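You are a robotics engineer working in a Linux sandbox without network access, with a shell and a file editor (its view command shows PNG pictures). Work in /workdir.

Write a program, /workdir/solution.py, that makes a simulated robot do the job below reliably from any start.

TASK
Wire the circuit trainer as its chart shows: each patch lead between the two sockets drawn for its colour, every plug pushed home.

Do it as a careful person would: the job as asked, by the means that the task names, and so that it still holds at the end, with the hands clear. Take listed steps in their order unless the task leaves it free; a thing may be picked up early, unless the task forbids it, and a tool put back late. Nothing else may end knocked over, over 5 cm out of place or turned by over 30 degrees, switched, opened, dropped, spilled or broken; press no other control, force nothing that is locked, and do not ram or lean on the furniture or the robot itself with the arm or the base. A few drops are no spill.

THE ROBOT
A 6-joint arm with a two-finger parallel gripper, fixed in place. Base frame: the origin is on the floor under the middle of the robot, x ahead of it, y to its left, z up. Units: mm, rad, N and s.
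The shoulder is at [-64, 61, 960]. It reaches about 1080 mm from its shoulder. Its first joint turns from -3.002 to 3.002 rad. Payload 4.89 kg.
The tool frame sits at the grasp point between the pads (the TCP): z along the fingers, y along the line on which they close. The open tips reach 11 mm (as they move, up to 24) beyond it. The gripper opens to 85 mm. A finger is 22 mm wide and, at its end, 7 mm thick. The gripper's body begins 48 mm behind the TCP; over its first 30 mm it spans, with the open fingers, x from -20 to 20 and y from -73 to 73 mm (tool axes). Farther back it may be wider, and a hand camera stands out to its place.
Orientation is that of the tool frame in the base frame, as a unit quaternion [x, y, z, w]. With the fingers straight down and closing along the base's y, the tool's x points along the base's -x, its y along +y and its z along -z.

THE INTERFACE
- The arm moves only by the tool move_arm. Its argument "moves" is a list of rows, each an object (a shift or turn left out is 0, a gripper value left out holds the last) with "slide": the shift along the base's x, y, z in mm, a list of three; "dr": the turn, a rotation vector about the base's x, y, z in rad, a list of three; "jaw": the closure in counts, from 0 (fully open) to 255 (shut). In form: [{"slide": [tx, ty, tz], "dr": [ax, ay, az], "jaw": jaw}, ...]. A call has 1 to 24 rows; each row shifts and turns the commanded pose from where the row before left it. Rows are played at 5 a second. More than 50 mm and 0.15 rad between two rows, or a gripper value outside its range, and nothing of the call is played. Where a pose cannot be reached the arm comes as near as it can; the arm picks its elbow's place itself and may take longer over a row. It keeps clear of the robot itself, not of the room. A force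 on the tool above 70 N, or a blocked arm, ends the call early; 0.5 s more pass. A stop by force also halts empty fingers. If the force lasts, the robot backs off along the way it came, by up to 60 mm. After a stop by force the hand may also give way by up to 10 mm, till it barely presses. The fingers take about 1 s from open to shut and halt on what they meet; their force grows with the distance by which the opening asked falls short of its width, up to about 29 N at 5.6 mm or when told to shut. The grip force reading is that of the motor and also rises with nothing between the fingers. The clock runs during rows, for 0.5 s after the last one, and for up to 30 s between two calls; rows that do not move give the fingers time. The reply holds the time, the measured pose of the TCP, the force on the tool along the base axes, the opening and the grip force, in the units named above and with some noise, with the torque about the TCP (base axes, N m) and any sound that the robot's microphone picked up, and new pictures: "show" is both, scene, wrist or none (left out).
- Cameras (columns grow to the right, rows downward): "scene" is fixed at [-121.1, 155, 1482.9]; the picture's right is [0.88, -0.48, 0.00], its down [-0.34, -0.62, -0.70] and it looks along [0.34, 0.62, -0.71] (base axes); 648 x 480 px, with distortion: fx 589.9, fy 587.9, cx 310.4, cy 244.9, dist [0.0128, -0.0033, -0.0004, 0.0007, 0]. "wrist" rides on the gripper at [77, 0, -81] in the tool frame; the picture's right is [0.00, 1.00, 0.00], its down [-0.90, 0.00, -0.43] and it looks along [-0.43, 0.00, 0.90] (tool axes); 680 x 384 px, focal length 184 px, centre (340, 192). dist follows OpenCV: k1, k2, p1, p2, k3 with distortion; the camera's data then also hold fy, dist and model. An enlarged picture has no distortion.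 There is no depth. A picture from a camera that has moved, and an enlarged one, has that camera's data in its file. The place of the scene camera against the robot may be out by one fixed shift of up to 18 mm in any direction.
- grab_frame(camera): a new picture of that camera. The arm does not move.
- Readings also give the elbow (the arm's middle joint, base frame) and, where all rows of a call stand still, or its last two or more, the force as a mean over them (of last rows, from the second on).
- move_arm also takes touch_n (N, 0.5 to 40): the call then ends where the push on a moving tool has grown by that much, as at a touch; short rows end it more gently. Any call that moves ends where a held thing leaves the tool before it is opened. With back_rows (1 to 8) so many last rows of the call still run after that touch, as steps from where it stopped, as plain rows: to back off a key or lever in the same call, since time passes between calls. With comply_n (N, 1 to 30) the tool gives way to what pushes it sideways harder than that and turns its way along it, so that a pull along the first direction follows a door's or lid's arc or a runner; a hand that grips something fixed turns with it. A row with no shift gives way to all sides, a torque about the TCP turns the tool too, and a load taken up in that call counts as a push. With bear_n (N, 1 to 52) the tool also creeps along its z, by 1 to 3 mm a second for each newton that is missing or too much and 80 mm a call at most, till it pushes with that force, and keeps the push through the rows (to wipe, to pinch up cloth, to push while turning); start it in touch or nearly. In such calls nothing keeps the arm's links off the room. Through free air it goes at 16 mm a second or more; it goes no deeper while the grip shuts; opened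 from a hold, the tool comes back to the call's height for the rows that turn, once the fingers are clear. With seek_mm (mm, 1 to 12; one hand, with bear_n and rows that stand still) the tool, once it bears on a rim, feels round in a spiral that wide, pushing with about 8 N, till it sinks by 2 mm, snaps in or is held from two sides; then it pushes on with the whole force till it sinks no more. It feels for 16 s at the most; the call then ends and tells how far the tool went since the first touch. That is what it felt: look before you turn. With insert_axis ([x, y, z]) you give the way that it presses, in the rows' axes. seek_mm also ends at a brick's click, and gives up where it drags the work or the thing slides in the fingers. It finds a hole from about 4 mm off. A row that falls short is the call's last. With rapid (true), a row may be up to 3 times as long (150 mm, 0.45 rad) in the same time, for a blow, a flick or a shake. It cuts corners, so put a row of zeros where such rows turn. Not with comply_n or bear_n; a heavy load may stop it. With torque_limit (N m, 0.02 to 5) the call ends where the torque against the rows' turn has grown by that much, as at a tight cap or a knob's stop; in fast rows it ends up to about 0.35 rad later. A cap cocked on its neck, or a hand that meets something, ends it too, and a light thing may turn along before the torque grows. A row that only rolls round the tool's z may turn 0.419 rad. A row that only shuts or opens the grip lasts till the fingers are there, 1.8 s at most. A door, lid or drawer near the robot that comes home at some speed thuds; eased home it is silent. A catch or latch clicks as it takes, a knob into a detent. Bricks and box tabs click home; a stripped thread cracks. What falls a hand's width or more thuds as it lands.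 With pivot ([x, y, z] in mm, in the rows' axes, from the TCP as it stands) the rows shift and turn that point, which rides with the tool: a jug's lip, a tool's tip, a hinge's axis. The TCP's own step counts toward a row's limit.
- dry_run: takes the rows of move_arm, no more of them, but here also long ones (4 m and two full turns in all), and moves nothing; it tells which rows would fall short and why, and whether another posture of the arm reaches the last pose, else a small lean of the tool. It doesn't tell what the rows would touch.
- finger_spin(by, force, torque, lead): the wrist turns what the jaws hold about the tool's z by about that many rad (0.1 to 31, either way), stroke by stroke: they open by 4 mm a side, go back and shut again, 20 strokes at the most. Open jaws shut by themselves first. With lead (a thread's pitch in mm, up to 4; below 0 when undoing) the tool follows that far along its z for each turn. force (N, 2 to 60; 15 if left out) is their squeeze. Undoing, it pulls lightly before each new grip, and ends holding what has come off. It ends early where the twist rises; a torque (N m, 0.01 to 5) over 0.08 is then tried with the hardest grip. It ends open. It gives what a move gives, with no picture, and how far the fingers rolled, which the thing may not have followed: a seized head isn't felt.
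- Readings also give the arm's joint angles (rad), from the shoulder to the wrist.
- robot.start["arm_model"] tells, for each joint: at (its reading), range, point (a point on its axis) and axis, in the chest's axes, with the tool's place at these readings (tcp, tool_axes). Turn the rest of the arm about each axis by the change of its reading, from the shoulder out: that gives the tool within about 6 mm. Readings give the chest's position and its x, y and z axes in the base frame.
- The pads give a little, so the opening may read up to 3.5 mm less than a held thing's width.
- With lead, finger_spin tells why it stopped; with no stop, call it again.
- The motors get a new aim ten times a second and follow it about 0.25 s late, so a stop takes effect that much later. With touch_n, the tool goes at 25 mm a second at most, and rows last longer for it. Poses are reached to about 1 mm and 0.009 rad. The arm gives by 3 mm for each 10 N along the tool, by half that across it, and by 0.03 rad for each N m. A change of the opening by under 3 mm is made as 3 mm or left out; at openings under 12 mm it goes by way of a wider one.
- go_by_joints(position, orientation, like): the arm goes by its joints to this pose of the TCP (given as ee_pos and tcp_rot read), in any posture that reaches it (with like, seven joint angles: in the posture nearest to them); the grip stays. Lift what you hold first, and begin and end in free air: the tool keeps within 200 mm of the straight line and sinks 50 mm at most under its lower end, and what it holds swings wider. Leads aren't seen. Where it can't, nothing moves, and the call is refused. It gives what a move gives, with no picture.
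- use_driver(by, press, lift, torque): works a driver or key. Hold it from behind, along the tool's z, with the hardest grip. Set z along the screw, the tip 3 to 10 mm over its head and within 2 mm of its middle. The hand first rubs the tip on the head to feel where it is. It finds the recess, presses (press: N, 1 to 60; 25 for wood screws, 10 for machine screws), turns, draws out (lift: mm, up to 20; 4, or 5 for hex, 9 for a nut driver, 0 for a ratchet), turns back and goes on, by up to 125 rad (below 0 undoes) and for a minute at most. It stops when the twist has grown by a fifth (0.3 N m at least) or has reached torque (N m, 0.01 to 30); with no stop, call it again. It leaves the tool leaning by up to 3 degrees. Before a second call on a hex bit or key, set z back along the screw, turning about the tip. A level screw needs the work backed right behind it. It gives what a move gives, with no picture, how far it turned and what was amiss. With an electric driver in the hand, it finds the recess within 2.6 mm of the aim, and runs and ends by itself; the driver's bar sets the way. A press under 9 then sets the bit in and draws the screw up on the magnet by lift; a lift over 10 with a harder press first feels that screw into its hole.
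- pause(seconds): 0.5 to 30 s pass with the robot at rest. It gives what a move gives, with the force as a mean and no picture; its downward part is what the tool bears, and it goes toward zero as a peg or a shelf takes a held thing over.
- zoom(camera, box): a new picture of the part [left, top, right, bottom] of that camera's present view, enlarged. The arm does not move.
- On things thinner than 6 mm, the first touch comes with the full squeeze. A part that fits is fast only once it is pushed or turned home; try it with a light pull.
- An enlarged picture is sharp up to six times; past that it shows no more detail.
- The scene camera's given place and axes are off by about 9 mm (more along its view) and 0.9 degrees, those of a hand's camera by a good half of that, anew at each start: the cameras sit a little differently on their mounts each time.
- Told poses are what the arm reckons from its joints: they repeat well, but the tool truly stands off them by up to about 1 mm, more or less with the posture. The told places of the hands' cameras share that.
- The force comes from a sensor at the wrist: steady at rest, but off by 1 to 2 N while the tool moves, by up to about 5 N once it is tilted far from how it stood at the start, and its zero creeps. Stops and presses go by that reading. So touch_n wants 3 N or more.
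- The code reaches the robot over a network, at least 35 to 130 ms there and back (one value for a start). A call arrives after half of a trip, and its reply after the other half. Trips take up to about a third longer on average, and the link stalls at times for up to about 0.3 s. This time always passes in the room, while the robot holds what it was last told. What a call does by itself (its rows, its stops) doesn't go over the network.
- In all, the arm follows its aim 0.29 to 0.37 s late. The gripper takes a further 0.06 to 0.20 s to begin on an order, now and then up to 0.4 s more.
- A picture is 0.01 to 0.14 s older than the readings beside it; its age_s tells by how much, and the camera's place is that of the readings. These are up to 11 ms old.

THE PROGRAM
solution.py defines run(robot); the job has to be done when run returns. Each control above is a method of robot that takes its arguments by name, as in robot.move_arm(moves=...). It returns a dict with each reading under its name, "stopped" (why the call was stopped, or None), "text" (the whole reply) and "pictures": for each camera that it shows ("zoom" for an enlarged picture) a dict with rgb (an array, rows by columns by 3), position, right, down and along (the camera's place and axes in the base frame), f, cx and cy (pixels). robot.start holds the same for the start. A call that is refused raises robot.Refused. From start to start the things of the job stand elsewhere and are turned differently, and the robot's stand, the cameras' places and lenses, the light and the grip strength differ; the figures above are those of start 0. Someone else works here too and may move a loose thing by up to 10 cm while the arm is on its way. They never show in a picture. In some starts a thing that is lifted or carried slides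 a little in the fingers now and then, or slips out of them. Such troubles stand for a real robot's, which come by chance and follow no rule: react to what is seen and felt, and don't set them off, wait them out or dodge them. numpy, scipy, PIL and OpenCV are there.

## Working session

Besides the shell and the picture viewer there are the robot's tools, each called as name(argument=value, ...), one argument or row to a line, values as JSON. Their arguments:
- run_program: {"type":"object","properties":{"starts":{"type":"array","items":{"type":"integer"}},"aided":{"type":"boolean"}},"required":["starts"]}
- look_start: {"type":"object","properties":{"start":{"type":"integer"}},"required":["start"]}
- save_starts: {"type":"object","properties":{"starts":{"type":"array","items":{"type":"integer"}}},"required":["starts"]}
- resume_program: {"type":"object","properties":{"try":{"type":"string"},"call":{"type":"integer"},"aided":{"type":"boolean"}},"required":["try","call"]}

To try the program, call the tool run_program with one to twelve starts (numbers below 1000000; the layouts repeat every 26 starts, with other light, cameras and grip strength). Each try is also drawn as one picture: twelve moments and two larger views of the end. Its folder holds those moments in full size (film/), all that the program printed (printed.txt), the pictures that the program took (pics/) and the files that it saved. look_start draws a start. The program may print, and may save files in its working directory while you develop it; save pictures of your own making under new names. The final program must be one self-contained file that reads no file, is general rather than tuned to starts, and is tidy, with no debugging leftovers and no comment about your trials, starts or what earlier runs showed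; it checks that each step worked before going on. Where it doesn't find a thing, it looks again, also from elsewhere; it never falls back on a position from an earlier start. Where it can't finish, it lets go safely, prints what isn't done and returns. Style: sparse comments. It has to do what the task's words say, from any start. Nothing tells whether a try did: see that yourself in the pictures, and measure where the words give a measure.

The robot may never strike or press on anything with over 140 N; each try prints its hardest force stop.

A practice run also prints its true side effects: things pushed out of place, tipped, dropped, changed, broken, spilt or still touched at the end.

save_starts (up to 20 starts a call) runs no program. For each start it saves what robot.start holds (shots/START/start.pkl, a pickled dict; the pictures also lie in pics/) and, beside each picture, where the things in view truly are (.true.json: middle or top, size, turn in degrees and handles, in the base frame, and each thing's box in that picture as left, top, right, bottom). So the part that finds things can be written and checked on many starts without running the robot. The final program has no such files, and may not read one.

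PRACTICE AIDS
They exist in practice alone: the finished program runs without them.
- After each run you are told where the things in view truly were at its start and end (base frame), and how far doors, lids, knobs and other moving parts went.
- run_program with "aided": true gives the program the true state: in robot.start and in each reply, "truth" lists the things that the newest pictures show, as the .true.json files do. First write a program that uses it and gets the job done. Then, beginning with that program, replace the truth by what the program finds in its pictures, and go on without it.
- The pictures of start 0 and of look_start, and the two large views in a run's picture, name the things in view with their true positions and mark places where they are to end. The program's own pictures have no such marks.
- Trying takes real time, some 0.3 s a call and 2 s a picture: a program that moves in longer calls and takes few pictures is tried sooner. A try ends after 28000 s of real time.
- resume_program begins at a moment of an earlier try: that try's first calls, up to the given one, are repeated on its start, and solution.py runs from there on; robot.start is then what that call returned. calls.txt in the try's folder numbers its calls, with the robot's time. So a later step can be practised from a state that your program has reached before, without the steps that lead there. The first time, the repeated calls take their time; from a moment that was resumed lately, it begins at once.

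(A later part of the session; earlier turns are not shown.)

```bash
cd /workdir && cat src/10_base.py src/20_trainer.py src/30_plugs.py
```

```text
"""Wire the circuit trainer as its chart shows.

Work is done in the bench frame: origin on the table under the middle of the socket row,
x into the trainer's front, y to the left, z up. A heading of 0 points at the trainer.
"""
from contextlib import suppress
from dataclasses import dataclass, replace
from itertools import permutations, product

import cv2
import numpy as np
from scipy.optimize import least_squares, linear_sum_assignment
from scipy.spatial.transform import Rotation

COLOURS = ("red", "orange", "yellow", "green", "blue", "purple", "black")
CHART_INKS = np.array([[0.77, 0.29, 0.28], [0.96, 0.57, 0.32], [1.0, 0.82, 0.36], [0.34, 0.59, 0.38],
                       [0.31, 0.41, 0.72], [0.55, 0.35, 0.65], [0.22, 0.2, 0.19]])  # relative to the paper
# log(R/G), log(G/B) and brightness against the wood, in three lights: the lead colours, then the background.
SHADES = np.array([[[0.65, -0.22, -0.1], [0.85, -0.2, -0.22], [0.8, 0.0, -0.4]],
                   [[0.32, 0.25, 0.0], [0.39, 0.52, -0.11], [0.48, 0.9, -0.3]],
                   [[0.0, 0.62, 0.03], [0.02, 0.9, -0.06], [0.04, 1.25, -0.2]],
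                   [[-0.7, 0.1, -0.12], [-0.95, 0.3, -0.22], [-0.7, 0.38, -0.38]],
                   [[-0.45, -0.75, -0.05], [-0.6, -0.85, -0.17], [-0.35, -0.65, -0.36]],
                   [[0.13, -0.75, 0.0], [0.27, -0.92, -0.1], [0.28, -0.62, -0.33]],
                   [[-0.16, -0.31, -0.24], [-0.13, -0.25, -0.45], [-0.02, -0.08, -0.58]],
                   [[0.0, 0.0, 0.05], [0.04, 0.08, -0.22], [-0.17, -0.28, 0.12]]])
PARTS = ("BATTERY", "METER", "FUSE", "LAMP", "SWITCH", "MOTOR", "DIMMER")

# Sizes in mm.
USUAL_TABLE = 740.0
SOCKET_Z = 40.5
SOCKETS = np.array([[0.0, 70.0 * (3 - i // 2) + 16.0 - 32.0 * (i % 2), SOCKET_Z] for i in range(14)])
TRAINER_TOP, TRAINER_SIDE = 75.0, 250.0
TABLE_LOW, TABLE_HIGH = (-298, -470), (90, 470)
BODY, HALF, PIN, BOOT = 13.0, 5.5, 15.0, 9.0  # plug: half length, half width, pin and boot lengths
CABLE = 290.0
TIPS = 24.0  # nearly shut finger tips beyond the TCP

X, Y, Z = np.eye(3)
HOMES = SOCKETS - BODY * X
FINGERS_DOWN = np.diag([-1.0, 1.0, -1.0])


class Trouble(Exception):
    """A step did not work."""


def wrap(angle):
    return (angle + np.pi) % (2 * np.pi) - np.pi


def turn(axis, angle):
    return Rotation.from_rotvec(axis * angle).as_matrix()


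def ahead(heading):
    return np.array([np.cos(heading), np.sin(heading), 0.0])


def socket_name(index):
    return PARTS[index // 2] + "+-"[index % 2]


@dataclass
class Frame:
    origin: np.ndarray
    yaw: float

    def to_base(self, points):
        return self.origin + np.asarray(points) @ turn(Z, self.yaw).T

    def from_base(self, points):
        return (np.asarray(points) - self.origin) @ turn(Z, self.yaw)


BASE = Frame(np.zeros(3), 0.0)


class View:
    """A picture with its camera placed in a frame; mount corrects the told camera pose."""

    def __init__(self, picture, frame=BASE, mount=np.zeros(6)):
        self.picture = picture
        self.rgb = picture["rgb"]
        axes = np.column_stack([picture[k] for k in ("right", "down", "along")])
        self.position = frame.from_base(picture["position"] + axes @ mount[:3])
        self.axes = turn(Z, -frame.yaw) @ axes @ Rotation.from_rotvec(mount[3:]).as_matrix()
        self.focal = np.array([picture["f"], picture.get("fy", picture["f"])])
        self.centre = np.array([picture["cx"], picture["cy"]]) - 0.5

    def project(self, points):
        local = (np.asarray(points) - self.position) @ self.axes
        return self.centre + self.focal * local[..., :2] / np.maximum(local[..., 2:], 1e-3)

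    def at_height(self, pixel, z):
        ray = self.axes @ np.append((np.asarray(pixel) - self.centre) / self.focal, 1.0)
        return self.position + ray * (z - self.position[2]) / ray[2]

    def sample(self, image, points):
        """Values of an image at a 2D array of points; 0 outside the picture."""
        pixels = np.clip(self.project(points), -99, 9999).astype(np.float32)
        return cv2.remap(image, pixels[..., 0], pixels[..., 1], cv2.INTER_LINEAR)


def grid(origin, across, down, columns, rows):
    return origin + np.asarray(columns)[None, :, None] * across + np.asarray(rows)[:, None, None] * down


# ---------------------------------------------------------------- trainer and chart

def tone_maps(rgb):
    """Rough maps of pale, dark, yellow, red and wooden areas."""
    hue, sat, val = cv2.split(cv2.cvtColor(rgb.astype(np.float32) / 255, cv2.COLOR_RGB2HSV))
    val /= np.percentile(val, 90)
    tinted = sat > np.clip(0.6 * np.percentile(sat[val > 0.55], 80), 0.2, 0.36)
    maps = dict(pale=~tinted & (val > 0.55), dark=val < 0.4, wood=(hue > 18) & (hue < 52) & tinted,
                yellow=(hue < 68) & (val > 0.5) & ((hue > 41) & (sat > 0.6) | (hue > 51) & (sat > 0.35)),
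                red=((hue < 14) | (hue > 340)) & (sat > 0.5))
    return {k: m.astype(np.float32) for k, m in maps.items()}


def find_trainer(view):
    """Rough bench frame from the look of the trainer's top, with a score from 0 to 1."""
    top = TRAINER_TOP
    disc, switch = np.array([[50.0, -140.0, top + 31], [50.0, -70.0, top + 8]])
    row = np.linspace(-235, 235, 12)
    marks = [("pale", [[12, y, top] for y in row]),
             ("pale", [[x, y, top] for x in (30, 55, 80) for y in (35, -35, -240)]),
             ("dark", [[x, y, top + 18] for x in (40, 60) for y in (190, 230)]),
             ("dark", [[50, -210, top + 8]]),
             ("red", [switch]),
             ("yellow", [disc + 10 * ahead(a) for a in np.arange(6)]),
             ("wood", [[-30, y, 0] for y in row])]
    maps = {k: cv2.GaussianBlur(m, (0, 0), 1.5) for k, m in tone_maps(view.rgb).items()}

    steps = np.array([[x, y, 0, a] for x in range(-8, 9, 4) for y in range(-8, 9, 4)
                      for a in np.arange(-np.pi, np.pi, 0.02)])

    def best_about(pivot, pixel):
        poses = steps + np.append(view.at_height(pixel, USUAL_TABLE + pivot[2]), 0)
        cos, sin = np.cos(poses[:, 3:]), np.sin(poses[:, 3:])
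        score = 0
        for tone, points in marks:
            x, y, z = (np.array(points, float) - pivot).T
            placed = poses[:, None, :3] + np.stack([cos * x - sin * y, sin * x + cos * y, z + 0 * cos], -1)
            score = score + view.sample(maps[tone], placed).mean(1) / len(marks)
        pose = poses[score.argmax()]
        return score.max(), Frame(pose[:3] - turn(Z, pose[3]) @ pivot, pose[3])

    found = [(0.0, None)]
    for tone, pivot in (("yellow", disc), ("red", switch)):
        blobs = cv2.morphologyEx((maps[tone] > 0.5).astype(np.uint8), cv2.MORPH_OPEN, np.ones((3, 3)))
        found += [best_about(pivot, pixel) for pixel in cv2.connectedComponentsWithStats(blobs)[3][1:]]
    return max(found, key=lambda f: f[0])


def find_sockets(view, slack):
    """Pixels of the printed socket discs by socket number, the view's frame being right within slack."""
    step = 0.25
    ys, zs = np.arange(-390, 390, step), np.arange(-40, 120, step)
    face = view.sample(view.rgb, grid(0.0, Y, Z, ys, zs)).astype(np.float32)
    green = cv2.GaussianBlur(face[..., 1], (0, 0), 1.5)
    paper = cv2.morphologyEx(green, cv2.MORPH_CLOSE, np.ones((101, 101)))
    discs = []
    for outline in cv2.findContours((green < 0.62 * paper).astype(np.uint8), cv2.RETR_LIST,
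                                    cv2.CHAIN_APPROX_NONE)[0]:
        m = cv2.moments(outline)
        radius = cv2.minEnclosingCircle(outline)[1]
        if 110 < m["m00"] * step ** 2 < 300 and m["m00"] > 0.72 * np.pi * radius ** 2:
            u, v = m["m10"] / m["m00"], m["m01"] / m["m00"]
            r, g, _ = face[int(v), max(int(u) - 24, 0):int(u) + 25].mean(0)
            discs.append((ys[0] + u * step, zs[0] + v * step, r < 1.7 * g))
    if len(discs) < 4:
        return {}
    y, z, black = np.array(discs).T
    in_line = max((np.abs(z - z[k] - slope * (y - y[k])) < 3 for k in range(len(y))
                   for slope in np.arange(-0.1, 0.1, 0.005)), key=np.sum)
    unlike = (black[:, None] != np.arange(14) % 2) | ~in_line[:, None]
    tries = [np.abs(y[:, None] - SOCKETS[:, 1] * scale - shift) + 99 * unlike
             for scale in np.arange(1 - slack / 400, 1 + slack / 400, 0.01) for shift in range(-slack, slack + 1, 2)]
    gaps = min(tries, key=lambda g: np.minimum(g.min(1), 5).sum())
    return {int(g.argmin()): view.project([0, y[k], z[k]]) for k, g in enumerate(gaps) if g.min() < 4}


def calibrate(sightings, bench, mount):
    """Fit the bench frame and the hand camera's mounting error to the sockets seen."""

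    def misses(p):
        frame = Frame(p[:3], p[3])
        return np.concatenate([(View(picture, frame, p[4:]).project(SOCKETS[list(seen)])
                                - list(seen.values())).ravel() * 184 / picture["f"]
                               for picture, seen in sightings])

    def residuals(p):
        return np.concatenate([misses(p) / 0.25, p[4:7] / 4, p[7:] / 0.007])

    p = least_squares(residuals, np.r_[bench.origin, bench.yaw, mount], loss="soft_l1",
                      x_scale=[1, 1, 1, 0.003, 1, 1, 1, 0.003, 0.003, 0.003]).x
    return Frame(p[:3], p[3]), p[4:], np.median(np.abs(misses(p)))


def chart_plane(ys, heights):
    """Points on the leaning board behind the trainer, roughly."""
    return grid(np.array([110.0, 0, 90]), Y, np.array([0.3, 0, 0.954]), ys, heights)


def read_chart(view):
    """The two socket numbers for each colour, or None if the chart is not clear."""
    step = 0.5
    chart = view.sample(view.rgb, chart_plane(np.arange(300, -300, -step), np.arange(400, 60, -step)))
    chart = chart.astype(np.float32) + 1
    chart /= cv2.blur(cv2.morphologyEx(chart, cv2.MORPH_CLOSE, np.ones((71, 71))), (41, 41))
    ink = cv2.morphologyEx((chart[..., 1] < 0.6).astype(np.uint8), cv2.MORPH_OPEN,
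                           cv2.getStructuringElement(cv2.MORPH_ELLIPSE, (13, 13)))
    _, _, stats, centres = cv2.connectedComponentsWithStats(ink)
    wide, high = stats[:, 2] * step, stats[:, 3] * step
    discs = centres[(wide > 10) & (wide < 22) & (high > 6) & (high < 24)]
    for u, v in discs:
        for slope in np.arange(-0.1, 0.1, 0.01):
            row = discs[np.abs(discs[:, 1] - v - slope * (discs[:, 0] - u)) < 4 / step]
            row = row[np.argsort(row[:, 0])]
            for first in range(len(row) - 13):
                gaps = np.diff(row[first:first + 14, 0])
                if gaps.max() < 1.6 * gaps.min():
                    wiring = read_lines(chart, row[first:first + 14], gaps.mean())
                    if wiring:
                        return wiring
    return None


def read_lines(chart, discs, pitch):
    """Match the lines that leave the drawn sockets with the colours, two for each."""
    inks = []
    for u, v in discs:
        stub = chart[int(v + 0.55 * pitch):int(v + 0.75 * pitch), int(u - 0.25 * pitch):int(u + 0.25 * pitch)]
        stub = stub.mean(0)
        inks.append(stub[stub.sum(1).argmin()])
    inks = (inks - np.mean(inks, 0)) / (np.std(inks, 0) + 1e-3) * CHART_INKS.std(0) + CHART_INKS.mean(0)
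    misfit = np.linalg.norm(inks[:, None] - np.repeat(CHART_INKS, 2, 0), axis=2)
    sockets, ends = linear_sum_assignment(misfit)
    if misfit[sockets, ends].max() > 0.28:
        return None
    return {colour: sockets[ends // 2 == k].tolist() for k, colour in enumerate(COLOURS)}


# ---------------------------------------------------------------- leads and plugs

@dataclass
class Plug:
    colour: str
    centre: np.ndarray  # of the body
    heading: float
    pitch: float = 0.0  # pin down
    score: float = 0.0

    @property
    def axes(self):
        return turn(Z, self.heading) @ turn(Y, self.pitch)


def lattice(*ranges):
    return np.array(list(product(*ranges)), float)


def climb(value, start, steps, rounds=4):
    """Pattern search for a maximum; the steps are halved each round."""
    best = np.array(start, float)
    top = value(best)
    moves = np.concatenate([steps, np.negative(steps)])
    for size in 0.5 ** np.arange(rounds):
        for _ in range(12):
            values = [value(best + size * move) for move in moves]
            if max(values) <= top:
                break
            best, top = best + size * moves[np.argmax(values)], max(values)
    return best


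def lead_maps(rgb):
    """For each pixel, its share of each lead colour."""
    red, green, blue = cv2.split(np.log(cv2.GaussianBlur(rgb.astype(np.float32), (0, 0), 0.8) + 4))
    shade = np.dstack([red - green, green - blue, 0.4 * (red + green + blue) / 3])
    wood = np.array([0.21, 0.34, np.median(shade[..., 2])])
    for spread in (0.25, 0.12):
        near = shade[::4, ::4][np.linalg.norm(shade[::4, ::4, :2] - wood[:2], axis=2) < spread]
        if len(near) > 200:
            wood = np.median(near, 0)
    shade = (shade - wood).astype(np.float32)
    misfit = np.dstack([np.min([((shade - s) ** 2).sum(2) for s in lights], 0) for lights in np.float32(SHADES)])
    share = np.exp((misfit.min(2, keepdims=True) - misfit) / 0.03)
    return (share / share.sum(2, keepdims=True))[..., :len(COLOURS)]


PLUG_BODY = lattice((0.4 - BODY, BODY - 0.4), (0.4 - HALF, HALF - 0.4), (0.4 - HALF, HALF - 0.4))
PLUG_BOOT = np.array([[x, r * np.cos(a), r * np.sin(a)] for x, r in ((-BODY, 4.2), (-BODY - BOOT, 2.5))
                      for a in np.arange(8) * np.pi / 4])


def silhouette(view, centre, axes):
    """A plug's body and boot as a mask of the picture."""
    mask = np.zeros(view.rgb.shape[:2], np.uint8)
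    for part in (PLUG_BODY, PLUG_BOOT):
        pixels = np.clip(view.project(centre + part @ axes.T), -9999, 9999)
        cv2.fillConvexPoly(mask, cv2.convexHull(np.int32(pixels * 16)), 255, cv2.LINE_AA, 4)
    return mask


def table_part(view, seated):
    """Where a hand camera picture looks at the table, past the gripper, the trainer and seated plugs."""
    rows, columns = np.indices(view.rgb.shape[:2])
    right, down = (columns - view.centre[0]) / view.focal[0], (rows - view.centre[1]) / view.focal[1]
    hidden = (down > 0.13) & (np.abs(right) < 0.62 + down)
    rays = np.dstack([right, down, np.ones_like(down)]) @ view.axes.T
    spots = view.position[:2] + rays[..., :2] * view.position[2] / np.maximum(-rays[..., 2:], 1e-3)
    hidden |= ((spots < TABLE_LOW) | (spots > TABLE_HIGH)).any(2)
    behind = (spots[..., 0] + 1) / np.maximum(spots[..., 0] - view.position[0], 1e-3)
    hidden |= (behind > 0) & (np.abs(spots[..., 1] + behind * (view.position[1] - spots[..., 1])) < TRAINER_SIDE + 8)
    for socket in seated:
        hidden |= cv2.dilate(silhouette(view, HOMES[socket], np.eye(3)), np.ones((5, 5))) > 0
    return ~hidden


class Leads:
    """Where the leads lie, as far as some pictures agree."""

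    def __init__(self, views, seated):
        self.views = views
        self.maps = [np.dstack([lead_maps(view.rgb), np.ones(view.rgb.shape[:2], np.float32)])
                     * table_part(view, seated)[..., None] for view in views]
        self.halves = [(m[..., :4].copy(), m[..., 4:].copy()) for m in self.maps]

    def shares(self, points):
        """Each colour's share at a 2D array of points, and where they are seen at all."""
        total, count, least = 0, 0, 1
        for view, halves in zip(self.views, self.halves):
            values = np.dstack([view.sample(half, points) for half in halves])
            seen = values[..., -1:] > 0.99
            total, count = total + values[..., :-1] * seen, count + seen
            least = np.minimum(least, values[..., :-1].sum(2, keepdims=True) + ~seen)
        return np.clip(3 * total / np.maximum(count, 1) - 1, 0, least).astype(np.float32), count[..., 0] > 0

    def plugs(self, colours, low=TABLE_LOW, high=TABLE_HIGH, height=HALF):
        """Plug-shaped things of each colour at a height, best first."""
        shares, seen = self.shares(grid(height * Z, X, Y, np.arange(low[0], high[0]), np.arange(low[1], high[1])))
        bare = np.float32(seen - shares.sum(2))
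        return {colour: [Plug(colour, np.append(spot + low, height), heading, 0.0, score)
                         for spot, heading, score in plug_shapes(shares[..., COLOURS.index(colour)].copy(), bare)]
                for colour in colours}

    def locate(self, rough):
        """The full pose of the plug near a rough one, or None."""
        colour, middle = rough.colour, rough.centre[:2]
        found = [plug for height in np.arange(HALF, 60, 5)
                 for plug in self.plugs([colour], middle - 55, middle + 55, height)[colour]]
        if not found:
            return None
        plug = max(found, key=lambda p: p.score - np.linalg.norm(p.centre - rough.centre) / 150)
        evidence = [m[..., COLOURS.index(colour)] + m[..., :-1].sum(2) - m[..., -1] for m in self.maps]

        def masks(p):
            return [silhouette(view, p[:3], Plug(colour, p[:3], *p[3:]).axes) for view in self.views]

        def match(p):
            return sum(cv2.sumElems(cv2.multiply(e, mask, dtype=cv2.CV_32F))[0] for e, mask in zip(evidence, masks(p)))

        area = max(sum(mask.sum() for mask in masks(np.r_[plug.centre, plug.heading, 0])), 1)
        p = climb(lambda p: match(p) / area - 0.05 * abs(p[4]) - 0.1 * max(HALF + BODY * abs(p[4]) - p[2], 0),
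                  np.r_[plug.centre, plug.heading, 0], np.r_[np.diag([2, 2, 2, 0.1, 0.1]), [[0, 0, 2, 0, 0.15]]])
        return Plug(colour, p[:3], p[3], p[4], match(p) / area)

    def cable(self, plug, count=22):
        """Points 6 mm apart along a plug's cable, each with the heading there."""
        point, heading, pitch = plug.centre - (BODY + BOOT) * plug.axes[:, 0], plug.heading, plug.pitch
        bends = lattice(np.linspace(-0.6, 0.6, 13), np.linspace(-0.4, 0.4, 5))
        path = []
        for _ in range(count):
            ways = -np.array([Plug("", point, heading + a, pitch + b).axes[:, 0] for a, b in bends])
            probes = point + ways[:, None] * np.array([4, 8, 12, 16])[:, None]
            probes[..., 2] = np.maximum(probes[..., 2], 2)
            scores = self.shares(probes)[0][..., COLOURS.index(plug.colour)].mean(1) - 0.15 * np.abs(bends).sum(1)
            best = scores.argmax()
            if scores[best] < 0.2:
                break
            point, heading, pitch = probes[best, :2].mean(0), heading + bends[best, 0], pitch + bends[best, 1]
            pitch = max(pitch, (2 - point[2]) / 16)
            path.append((point, heading))
        return path

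    def lying_over(self, plug):
        """The colours that lie across a plug or its cable."""
        path = np.array([plug.centre + BODY * plug.axes[:, 0], plug.centre] + [point for point, _ in self.cable(plug)])
        shares = self.shares(np.linspace(path[:-1], path[1:], 8))[0].max((0, 1))
        return {colour for colour, share in zip(COLOURS, shares) if share > 0.8} - {plug.colour}


def plug_shapes(own, bare):
    """Place, heading and score of the plug outlines in a map with 1 mm cells."""
    spots = np.argwhere(cv2.blur(own, (7, 7))[::2, ::2] > 0.55)[:30000, ::-1] * 2.0
    if not len(spots):
        return []
    evidence = own - bare
    parts = [(evidence, 0.7, lattice(np.linspace(-11.5, 11.5, 8), (-4, -1.5, 1.5, 4))),
             (evidence, 0.2, lattice((-20, -17, -14), (-1.8, 1.8))),
             (evidence, 0.1, lattice((-24, -27, -30), (0,))),
             (own, -0.35, lattice(np.linspace(-12, 12, 5), (-10, 10))),
             (own, -0.3, lattice((17, 20), (-4.5, -3.5, 3.5, 4.5))),
             (own, -0.15, lattice((33, 37), (-2, 0, 2))),
             (own, -0.15, lattice((-23, -26), (-6, 6)))]
    headings = np.arange(-np.pi, np.pi, np.pi / 36)
    scores = np.array([sum(weight * cv2.remap(image, np.float32(spots[:, None] + offsets @ turn(Z, h)[:2, :2].T),
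                                              None, cv2.INTER_LINEAR).mean(1)
                           for image, weight, offsets in parts) for h in headings])
    found = []
    for k in np.argsort(-scores.max(0)):
        if scores[:, k].max() < 0.3 or len(found) == 4:
            break
        gaps = [np.abs((spots[k] - spot) @ turn(Z, heading)[:2, :2]) for spot, heading, _ in found]
        if all(along > 22 or across > 9 for along, across in gaps):
            found.append((spots[k], headings[scores[:, k].argmax()], scores[:, k].max()))
    return found


def plug_edges(slant):
    """Groups of edge points of a plug seen from behind and above, and their normals in the picture."""
    down = np.array([np.cos(slant), 0, np.sin(slant)])
    bevel, cable, end, base = 1.6, 1.5, 2.5, 4.15
    arc, rear = np.linspace(-1, 1, 8), -BODY - BOOT

    def rim(x, radius, angles, up=1):
        return [((x, radius * np.sin(a), up * radius * np.cos(a)), (0.6 * np.sin(a), up * np.cos(a))) for a in angles]

    groups = [
        [(np.array([BODY - bevel, 3.5 * a, HALF - bevel]) + bevel * down, (0, 1)) for a in arc],
        [((BODY + PIN - 2) * X + 2 * (np.cos(a) * down + np.sin(a) * Y), (np.sin(a), np.cos(a))) for a in 1.2 * arc],
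        [(np.array([bevel - BODY, np.sign(a) * 3.85 + a, bevel - HALF]) - (bevel - 0.45 * a * a) * down, (0.8 * a, -1))
         for a in arc],
        rim(rear, cable, 0.8 * arc), rim(rear, end, arc), rim(-BODY - 0.1, base, arc),
        rim(rear, end, np.sign(arc) * 0.75 + 0.65 * arc, -1),
        *([((rear + t * BOOT, side * (end + t * (base - end)), -0.3), (side, -0.2)) for t in 0.3 + 0.3 * arc]
          for side in (-1, 1))]
    normals = np.array([[normal for _, normal in group] for group in groups], float)
    return (np.array([[point for point, _ in group] for group in groups], float),
            normals / np.linalg.norm(normals, axis=2, keepdims=True))


class CloseUp:
    """Matches a plug in a picture taken from behind it, near an expected pose."""
    # For each group of edges: the weight of its contrast, of the plug's colour inside it, and outside it.
    WEIGHTS = np.array([[3, 3, 2, 1, 2, 1, 2, 1, 1],
                        [1, 0, 2, 0, 0, 0, 1.5, 0.8, 0.8],
                        [-1.5, 0, -1.5, 0, 0, 0, 0, 0, 0]]) / 15
    CHANNELS = np.float32([[0.58, 0.58, 0.58], [1.4, -1.4, 0], [0.8, 0.8, -1.6]])

    def __init__(self, view, colour, centre, axes):
        self.view, self.centre, self.axes = view, centre, axes
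        ray = (centre - view.position) @ axes
        self.slant = np.arctan2(ray[0], -ray[2])
        self.own = cv2.GaussianBlur(lead_maps(view.rgb)[..., COLOURS.index(colour)], (0, 0), 2)
        image = np.log(view.rgb.astype(np.float32) + 6) @ self.CHANNELS.T
        self.slopes = {blur: [cv2.Sobel(cv2.GaussianBlur(image, (0, 0), blur), -1, dx, 1 - dx, ksize=1) * blur
                              for dx in (1, 0)] for blur in (1.0, 2.5)}

    def match(self, shifts, pitch, blur):
        points, normals = plug_edges(self.slant + pitch)
        placed = self.centre + (points.reshape(-1, 3) @ turn(Y, pitch).T + shifts[:, None]) @ self.axes.T
        across = sum(self.view.sample(slope, placed).reshape(-1, *points.shape) * normals[..., k, None]
                     for k, slope in enumerate(self.slopes[blur]))
        contrast = np.sqrt(np.linalg.norm(across.mean(2), axis=2))
        if self.slant + pitch > 1.1:  # the body hides the pin
            contrast[:, 1] = contrast.mean(1)
        outward = 1.2 * normals.reshape(-1, 2) @ self.view.axes[:, :2].T
        sides = [self.view.sample(self.own, placed + way * outward).reshape(-1, *points.shape[:2]).mean(2)
                 for way in (-1, 1)]
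        return sum(values @ weights for values, weights in zip([contrast, *sides], self.WEIGHTS))

    def gap(self):
        """How far the plug stands out from the expected pose along its axis, infinity if it is not there."""
        shifts = lattice(np.arange(-17, 1.5, 0.25), (-0.5, 0, 0.5), (0,))
        shift = shifts[self.match(shifts, 0.0, 2.5).argmax()]
        top = self.centre + (shift + lattice(range(-20, 11, 2), (-1.5, 1.5), (3.5,))) @ self.axes.T
        return -shift[0] if self.view.sample(self.own, top[None]).mean() > 0.5 else np.inf


def held_pose(closeups):
    """Shift and pitch of a held plug against its expected pose, and how well the pictures match them."""
    ways = turn(Y, -closeups[0].slant).T  # down the picture, across it, toward the camera

    def match(shifts, pitch, blur):
        return np.mean([closeup.match(shifts @ ways, pitch, blur) for closeup in closeups], 0)

    def merit(shifts, pitch, blur):
        depth = shifts[:, 2]
        surprise = np.minimum(0.003 * depth ** 2 + 2 * pitch ** 2, 0.02 + 0.001 * depth ** 2 + 0.2 * pitch ** 2)
        return match(shifts, pitch, blur) - surprise

    shifts = lattice(np.arange(-12, 12, 0.4), (-0.9, -0.3, 0.3, 0.9), (-5, -2, 0, 2, 5))
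    pitches = np.arange(-0.48, 0.5, 0.04)
    merits = np.array([merit(shifts, pitch, 2.5) for pitch in pitches])
    row, column = np.unravel_index(merits.argmax(), merits.shape)
    pose = np.append(shifts[column], pitches[row])
    steps = np.r_[np.diag([0.3, 0.3, 1.5, 0.02]), [[0, 0, 1.5, 0.02], [0.15, 0, 1.5, 0.02]]]
    for blur in (2.5, 1.0):
        pose = climb(lambda p: merit(p[None, :3], p[3], blur)[0], pose, steps, 3)
    return pose[:3] @ ways, pose[3], match(pose[None, :3], pose[3], 1.0)[0]
```

```bash
cd /workdir && cat src/40_arm.py src/50_grips.py src/90_dev.py; cat sm.py lg.sh
```

```text
# ---------------------------------------------------------------- arm

def attitude(heading, tilt=0.0, roll=0.0):
    """Tool axes: fingers down, forward by tilt and to the left by roll, the camera behind them."""
    return turn(Z, heading) @ turn(X, roll) @ FINGERS_DOWN @ turn(Y, -tilt)


class Arm:
    """Moves and pictures in the bench frame."""

    def __init__(self, robot):
        self.robot = robot
        self.reply = robot.start
        self.frame = BASE
        self.mount = np.zeros(6)
        self.aim = np.array(self.reply["ee_pos"])
        self.angles = self.measured_angles()
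        self.told_camera = View(robot.start["pictures"]["wrist"], BASE)
        self.told_camera.position = (self.told_camera.position - self.aim) @ self.axes
        self.told_camera.axes = self.axes.T @ self.told_camera.axes

        model = robot.start["arm_model"]
        waist, shoulder, _, elbow, wrist, _, flange = np.array(model["point"])
        side = np.array(model["axis"][1])
        links = np.array([elbow - shoulder, wrist - elbow, flange - wrist])
        upper, fore, _ = np.linalg.norm(links - np.outer(links @ side, side), axis=1)
        self.waist = waist + self.reply["chest position"]
        self.span = upper + fore
        self.side_offset = (flange - waist) @ side
        self.wrist_link = links[2] @ np.cross(model["axis"][6], side)
        self.tool_length = (model["tcp"] - wrist) @ model["axis"][6]

    @property
    def position(self):
        return self.frame.from_base(self.reply["ee_pos"])

    @property
    def target(self):
        return self.frame.from_base(self.aim)

    @property
    def axes(self):
        return turn(Z, -self.frame.yaw) @ Rotation.from_quat(self.reply["tcp_rot"]).as_matrix()

    @property
    def width(self):
        return self.reply["width"]

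    def measured_angles(self):
        """Heading in the base frame, counted as the joints are wound, tilt and roll."""
        heading, roll, back = (Rotation.from_quat(self.reply["tcp_rot"])
                               * Rotation.from_matrix(FINGERS_DOWN)).as_euler("ZXY")
        wound = self.reply["joint angles"][0] - self.reply["joint angles"][-1]
        return np.array([wound + wrap(heading - wound), -back, roll])

    def posture(self, position, heading, tilt=0.0, roll=0.0):
        """Spare reach in mm, and the angles of the first and the last joint."""
        tool = attitude(heading + self.frame.yaw, tilt, roll)
        centre = self.frame.to_base(position) - self.tool_length * tool[:, 2] - self.waist
        first = np.arctan2(centre[1], centre[0]) - np.arcsin(min(1, self.side_offset / np.hypot(*centre[:2])))
        side = ahead(first + np.pi / 2)
        link = np.cross(tool[:, 2], side)
        link /= np.linalg.norm(link)
        spare = self.span - np.linalg.norm(centre - self.side_offset * side - self.wrist_link * link)
        return spare, first, np.arctan2(link @ tool[:, 1], -link @ tool[:, 0])

    def wound(self, position, angles):
        """A heading, with the whole turns that the last joint's range makes of it."""
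        _, first, last = self.posture(position, *angles)
        heading = first - last - self.frame.yaw
        return heading + wrap(angles[0] - heading)

    def reaches(self, position, angles):
        spare, first, last = self.posture(position, *angles)
        return 8 < spare < 0.7 * self.span and abs(first) < 2.9 and abs(last) < 3.0

    def go(self, *waypoints, angles=None, opening=None, step=40.0, rest=0, pressing=False, **options):
        """Move through waypoints, turning on the way to the last; True if a touch that was felt for stopped it."""
        points = [self.aim] + [self.frame.to_base(p) for p in waypoints or [self.target]]
        total = np.zeros(3)
        if angles is not None:
            heading = self.wound(self.frame.from_base(points[-1]), angles) + self.frame.yaw
            total = np.array([heading, *angles[1:]]) - self.angles
        rows, axes = [], attitude(*self.angles)
        for k, (start, end) in enumerate(zip(points, points[1:]), 2):
            change = total * (k == len(points))
            count = int(max(np.linalg.norm(end - start) / step, np.linalg.norm(change) / 0.125)) + 1
            for share in np.arange(1, count + 1) / count:
                new = attitude(*(self.angles + share * change))
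                rows.append({"slide": ((end - start) / count).tolist(),
                             "dr": Rotation.from_matrix(new @ axes.T).as_rotvec().tolist()})
                axes = new
        if opening is not None:
            rows[0]["jaw"] = int(np.clip(255 * (85.3 - opening) / 85.3, 0, 255))
        rows += [{"slide": [0, 0, 0]}] * rest
        for k in range(0, len(rows), 24):
            self.reply = self.robot.move_arm(moves=rows[k:k + 24], **options)
            if self.reply["stopped"]:
                break
        self.aim, self.angles = points[-1], self.angles + total
        stopped = bool(self.reply["stopped"])
        if stopped or (rest and not pressing):
            if stopped or np.linalg.norm(self.aim - self.reply["ee_pos"]) > 1.0:
                self.aim = np.array(self.reply["ee_pos"])
            if np.abs(self.measured_angles() - self.angles).max() > 0.015:
                self.angles = self.measured_angles()
        if stopped and not options:
            raise Trouble(self.reply["stopped"])
        return stopped

    def look(self, points=None):
        """A hand camera picture, enlarged to just take in the given points."""
        if points is None:
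            return View(self.robot.grab_frame(camera="wrist")["pictures"]["wrist"], self.frame, self.mount)
        camera = self.told_camera
        shift = camera.axes @ self.mount[:3]
        pixels = camera.project((np.asarray(points) - self.position) @ self.axes - shift)
        size = np.array(camera.rgb.shape[1::-1])
        low, high = np.clip(pixels.min(0), 0, size), np.clip(pixels.max(0), 0, size)
        box = size * np.clip(((high - low) / size).max(), 1 / 6, 1)
        corner = np.clip((low + high - box) / 2, 0, size - box)
        reply = self.robot.zoom(camera="wrist", box=[int(v) for v in (*corner, *(corner + box))])
        return View(reply["pictures"]["zoom"], self.frame, self.mount)


# ---------------------------------------------------------------- grips

TRAINER_EDGES = np.concatenate([
    lattice((0,), np.arange(-TRAINER_SIDE, TRAINER_SIDE + 1, 5), (3, 20, 40, 60, TRAINER_TOP)),
    lattice((28,), np.arange(-TRAINER_SIDE, TRAINER_SIDE + 1, 5), (108,)),
    lattice(range(0, 95, 5), (-TRAINER_SIDE, TRAINER_SIDE), (3, 20, 40, 60, TRAINER_TOP))])
PLUG_CORNERS = lattice((-24, -13, -4, 4), (-HALF, HALF), (-HALF, HALF))
PLUG_TOP = np.concatenate([lattice((-12, -4, 4, 12), (-4, 4), (HALF,)), lattice((17, 22, 27), (0,), (2,))])
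LEANS = sorted((abs(tilt - 0.15) + 3 * abs(roll) + 3 * abs(skew), tilt, roll, skew) for tilt, roll, skew in product(
    (-0.15, 0.0, 0.15, 0.3, 0.45, 0.6), (0, -0.08, 0.08, -0.15, 0.15), (0, -0.1, 0.1, -0.2, 0.2)))
APPROACH = 90.0


@dataclass
class Hold:
    """Where a plug's body sits in the tool frame, and the tool's tilt that makes it level."""
    offset: np.ndarray
    tilt: float

    @classmethod
    def usual(cls, tilt, back=0.0):
        tips = np.array([9.5 - 11 * np.cos(tilt) - back, 0, 11 * abs(np.sin(tilt)) - 4.5])
        return cls(TIPS * Z - tips @ attitude(0, tilt), tilt)

    @property
    def axes(self):
        return attitude(0, self.tilt).T

    @property
    def fit_to_push(self):
        corner = (np.array([-11, 0, TIPS]) - self.offset) @ self.axes
        return -0.02 < self.tilt < 0.8 and -6 < corner[0] < BODY - 1 and 8 < self.offset[2] < TIPS + 5

    def hand(self, centre, heading=0.0, roll=0.0):
        return centre - attitude(heading, self.tilt, roll) @ self.offset, (heading, self.tilt, roll)


@dataclass
class Grip:
    """A pose of the hand to shut at, with the opening to get there."""
    position: np.ndarray
    angles: tuple
    opening: float
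    cost: float = 0.0
    spot: np.ndarray = None  # the point of the lead that is taken
    tail: float = 0.0  # how far along the cable from the plug's middle that is
    swing: float = 0.0  # of the hand against the lead

    @property
    def axes(self):
        return attitude(*self.angles)

    def away(self, distance):
        return self.position - distance * self.axes[:, 2]

    def moved(self, spot, angles, opening):
        """The same grip, turned about the point that is taken, with that point at another spot."""
        position = spot + attitude(*angles) @ self.axes.T @ (self.position - self.spot)
        return replace(self, position=position, angles=angles, opening=opening, spot=spot)

    def keep_above(self, floor):
        outer = self.opening / 2 + 7
        corners = self.position + lattice((-11, 11), (-outer, outer), (TIPS,)) @ self.axes.T
        self.position = self.position + max(floor - corners[:, 2].min(), 0) * Z
        return self

    def clears(self, points, margin=3.0):
        """Whether the hand gets there along its own axis without touching any of the points."""
        x, y, z = ((points - self.position) @ self.axes).T
        up = TIPS - z + margin
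        thick = np.interp(up, (14, 15, 36, 40, 97, 103), (11, 14, 14, 20, 20, 58))
        wide = np.interp(up, (5, 15, 36, 45, 88), np.append(self.opening / 2 + np.array([8, 13, 16, 33]), 68))
        gripper = (up > 0) & (np.abs(x) < thick + margin) & (np.abs(y) < wide + margin)
        camera = (up > 90) & (x > 0) & (x < 108) & (np.abs(y) < 24)
        return not (gripper | camera).any()

    def blockage(self, leads, colour):
        """How much of the leads lies in the way of the fingers or would be caught between them, from 0 to about 1."""
        half, own = self.opening / 2, COLOURS.index(colour)
        across = np.r_[0, 3, (half + 4) / 2 + 2, half + np.array([0.5, 2.5, 4.5, 6.5, 9, 11.5])]
        columns = lattice(np.linspace(-11, 11, 9), np.r_[across, -across], (TIPS,))
        ups = np.arange(0, 66, 2.2)
        shares = leads.shares(self.position + (columns[:, None] - ups[:, None] * Z) @ self.axes.T)[0]
        wide = np.abs(columns[:, 1:2])
        shares[wide[:, 0] < half, :, own] = 0
        in_way = (shares.sum(2) * (ups >= 2 * (wide - half - 7))).max(1)
        between = shares.sum(2)[:, ups > 2 * HALF].max(1) * (wide[:, 0] < half)
        return in_way.mean() + 0.25 * between.reshape(9, -1).max(1).mean()


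import pickle, re
np.set_printoptions(precision=2, suppress=True, linewidth=200)
_LOG = open("log.txt", "w")
_KEEP = []
def log(*a):
    t = " ".join(str(x) for x in a)
    t = re.sub(r"np\.float\d+\(([^)]*)\)", r"\1", t).replace("array", "")
    t = re.sub(r"(\.\d\d)\d+", r"\1", t)
    t = re.sub(r"\s\s+", " ", t)
    _LOG.write(t + "\n"); _LOG.flush()
    if "TROUBLE" in t: print(t[:60])
_TRUTH = [None]
class _Spy:
    def __init__(self, robot): self._r = robot
    def __getattr__(self, name):
        a = getattr(self._r, name)
        if name not in ("zoom", "grab_frame", "move_arm"): return a
        def call(**k):
            r = a(**k)
            if name != "move_arm": _TRUTH[0] = r.get("truth")
            elif r["stopped"] and "as was asked" not in r["stopped"]: log("  STOP", r["stopped"])
            return r
        return call
_look = Arm.look
def look(self, points=None):
    import sys
    v = _look(self, points)
    f = sys._getframe(1)
    if f.f_code.co_name.startswith("<"): f = f.f_back
    loc = {k: (vars(x) if hasattr(x, "__dataclass_fields__") else x) for k, x in f.f_locals.items() if k in ("hold", "expected", "colour", "socket", "plug", "grip")}
    me = f.f_locals.get("self"); loc["seated"] = set(getattr(me, "seated", ()))
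    pic = dict(v.picture); pic["rgb"] = cv2.imencode(".png", v.rgb[..., ::-1])[1]
    _KEEP.append(dict(who=f.f_code.co_name, pic=pic, frame=(self.frame.origin, self.frame.yaw), mount=self.mount, position=self.position, axes=self.axes, t=self.reply["time_s"], truth=_TRUTH[0], **loc))
    _LOG.write(f"   [pic {len(_KEEP) - 1} {f.f_code.co_name}]\n")
    return v
Arm.look = look
_run = run
def run(robot):
    try:
        _run(_Spy(robot))
    finally:
        pickle.dump(_KEEP, open("keep.pkl", "wb"))
Arm.force = property(lambda self: np.array(self.reply.get("mean force", self.reply["force"])) @ turn(Z, self.frame.yaw))
import sys,os,re
# sm.py 025 : one line per try with its odd events
for r in sorted(os.listdir('/workdir/runs')):
    if r[:3] not in sys.argv[1:]: continue
    L=open(f'/workdir/runs/{r}/log.txt').read().split('\n')
    ev=[];t=''
    for l in L:
        if '->' in l: t=l.split()[0].split('.')[0]+l.split()[1][:3]
        for key,tag in (('cable!','cab'),('caught!','CAUGHT'),('TROUBLE','TR:'+l.strip()[8:24]),('missed!','MISS'),('blocked','blk'),('unfit!','unfit'),('touched at','touch'),('doubt!','DOUBT'),('traced!','TRACE'),('unplug!','UNPLUG'),('hooked!','HOOKED'),('STOP','stop')):
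            if key in l: ev.append((t,tag))
        if l.strip().startswith('seated') and '!' in l: ev.append((t,'jam'+l.split()[1]))
        if 'laying down' in l and not any(e==(t,'cab') for e in ev): ev.append((t,'lay'))
    out={}
    for t,e in ev: out.setdefault(t,[]).append(e)
    print(r,sum('->' in l for l in L),'; '.join(f"{t} {','.join(e)}" for t,e in out.items()))
# compact log: lg.sh run [from]
python3 - "$@" <<'P'
import sys,re
r=sys.argv[1]; t0=float(sys.argv[2]) if len(sys.argv)>2 else 0; t1=float(sys.argv[3]) if len(sys.argv)>3 else 1e9
out=[];on=t0==0;pics=[]
for l in open(f'/workdir/runs/{r}/log.txt'):
    l=l.rstrip()
    m=re.match(r'\s*\[pic (\d+) (\w+)',l)
    if m: pics.append(m.group(1)); continue
    if '->' in l: on=t0<=float(l.split()[0])<=t1
    l=re.sub(r'stopped in row \d+: ','',l); l=re.sub(r'the force on the tool changed.*','force',l); l=re.sub(r'; the commanded.*','',l)
    l=re.sub(r'-?\d\.\d+e-\d+','0',l); l=re.sub(r'(\d\d\.\d)\d',r'\1',l)
    if on: print(l[:170],('#'+pics[0]+('-'+pics[-1] if len(pics)>1 else '')) if pics else '')
    pics=[]
P
```

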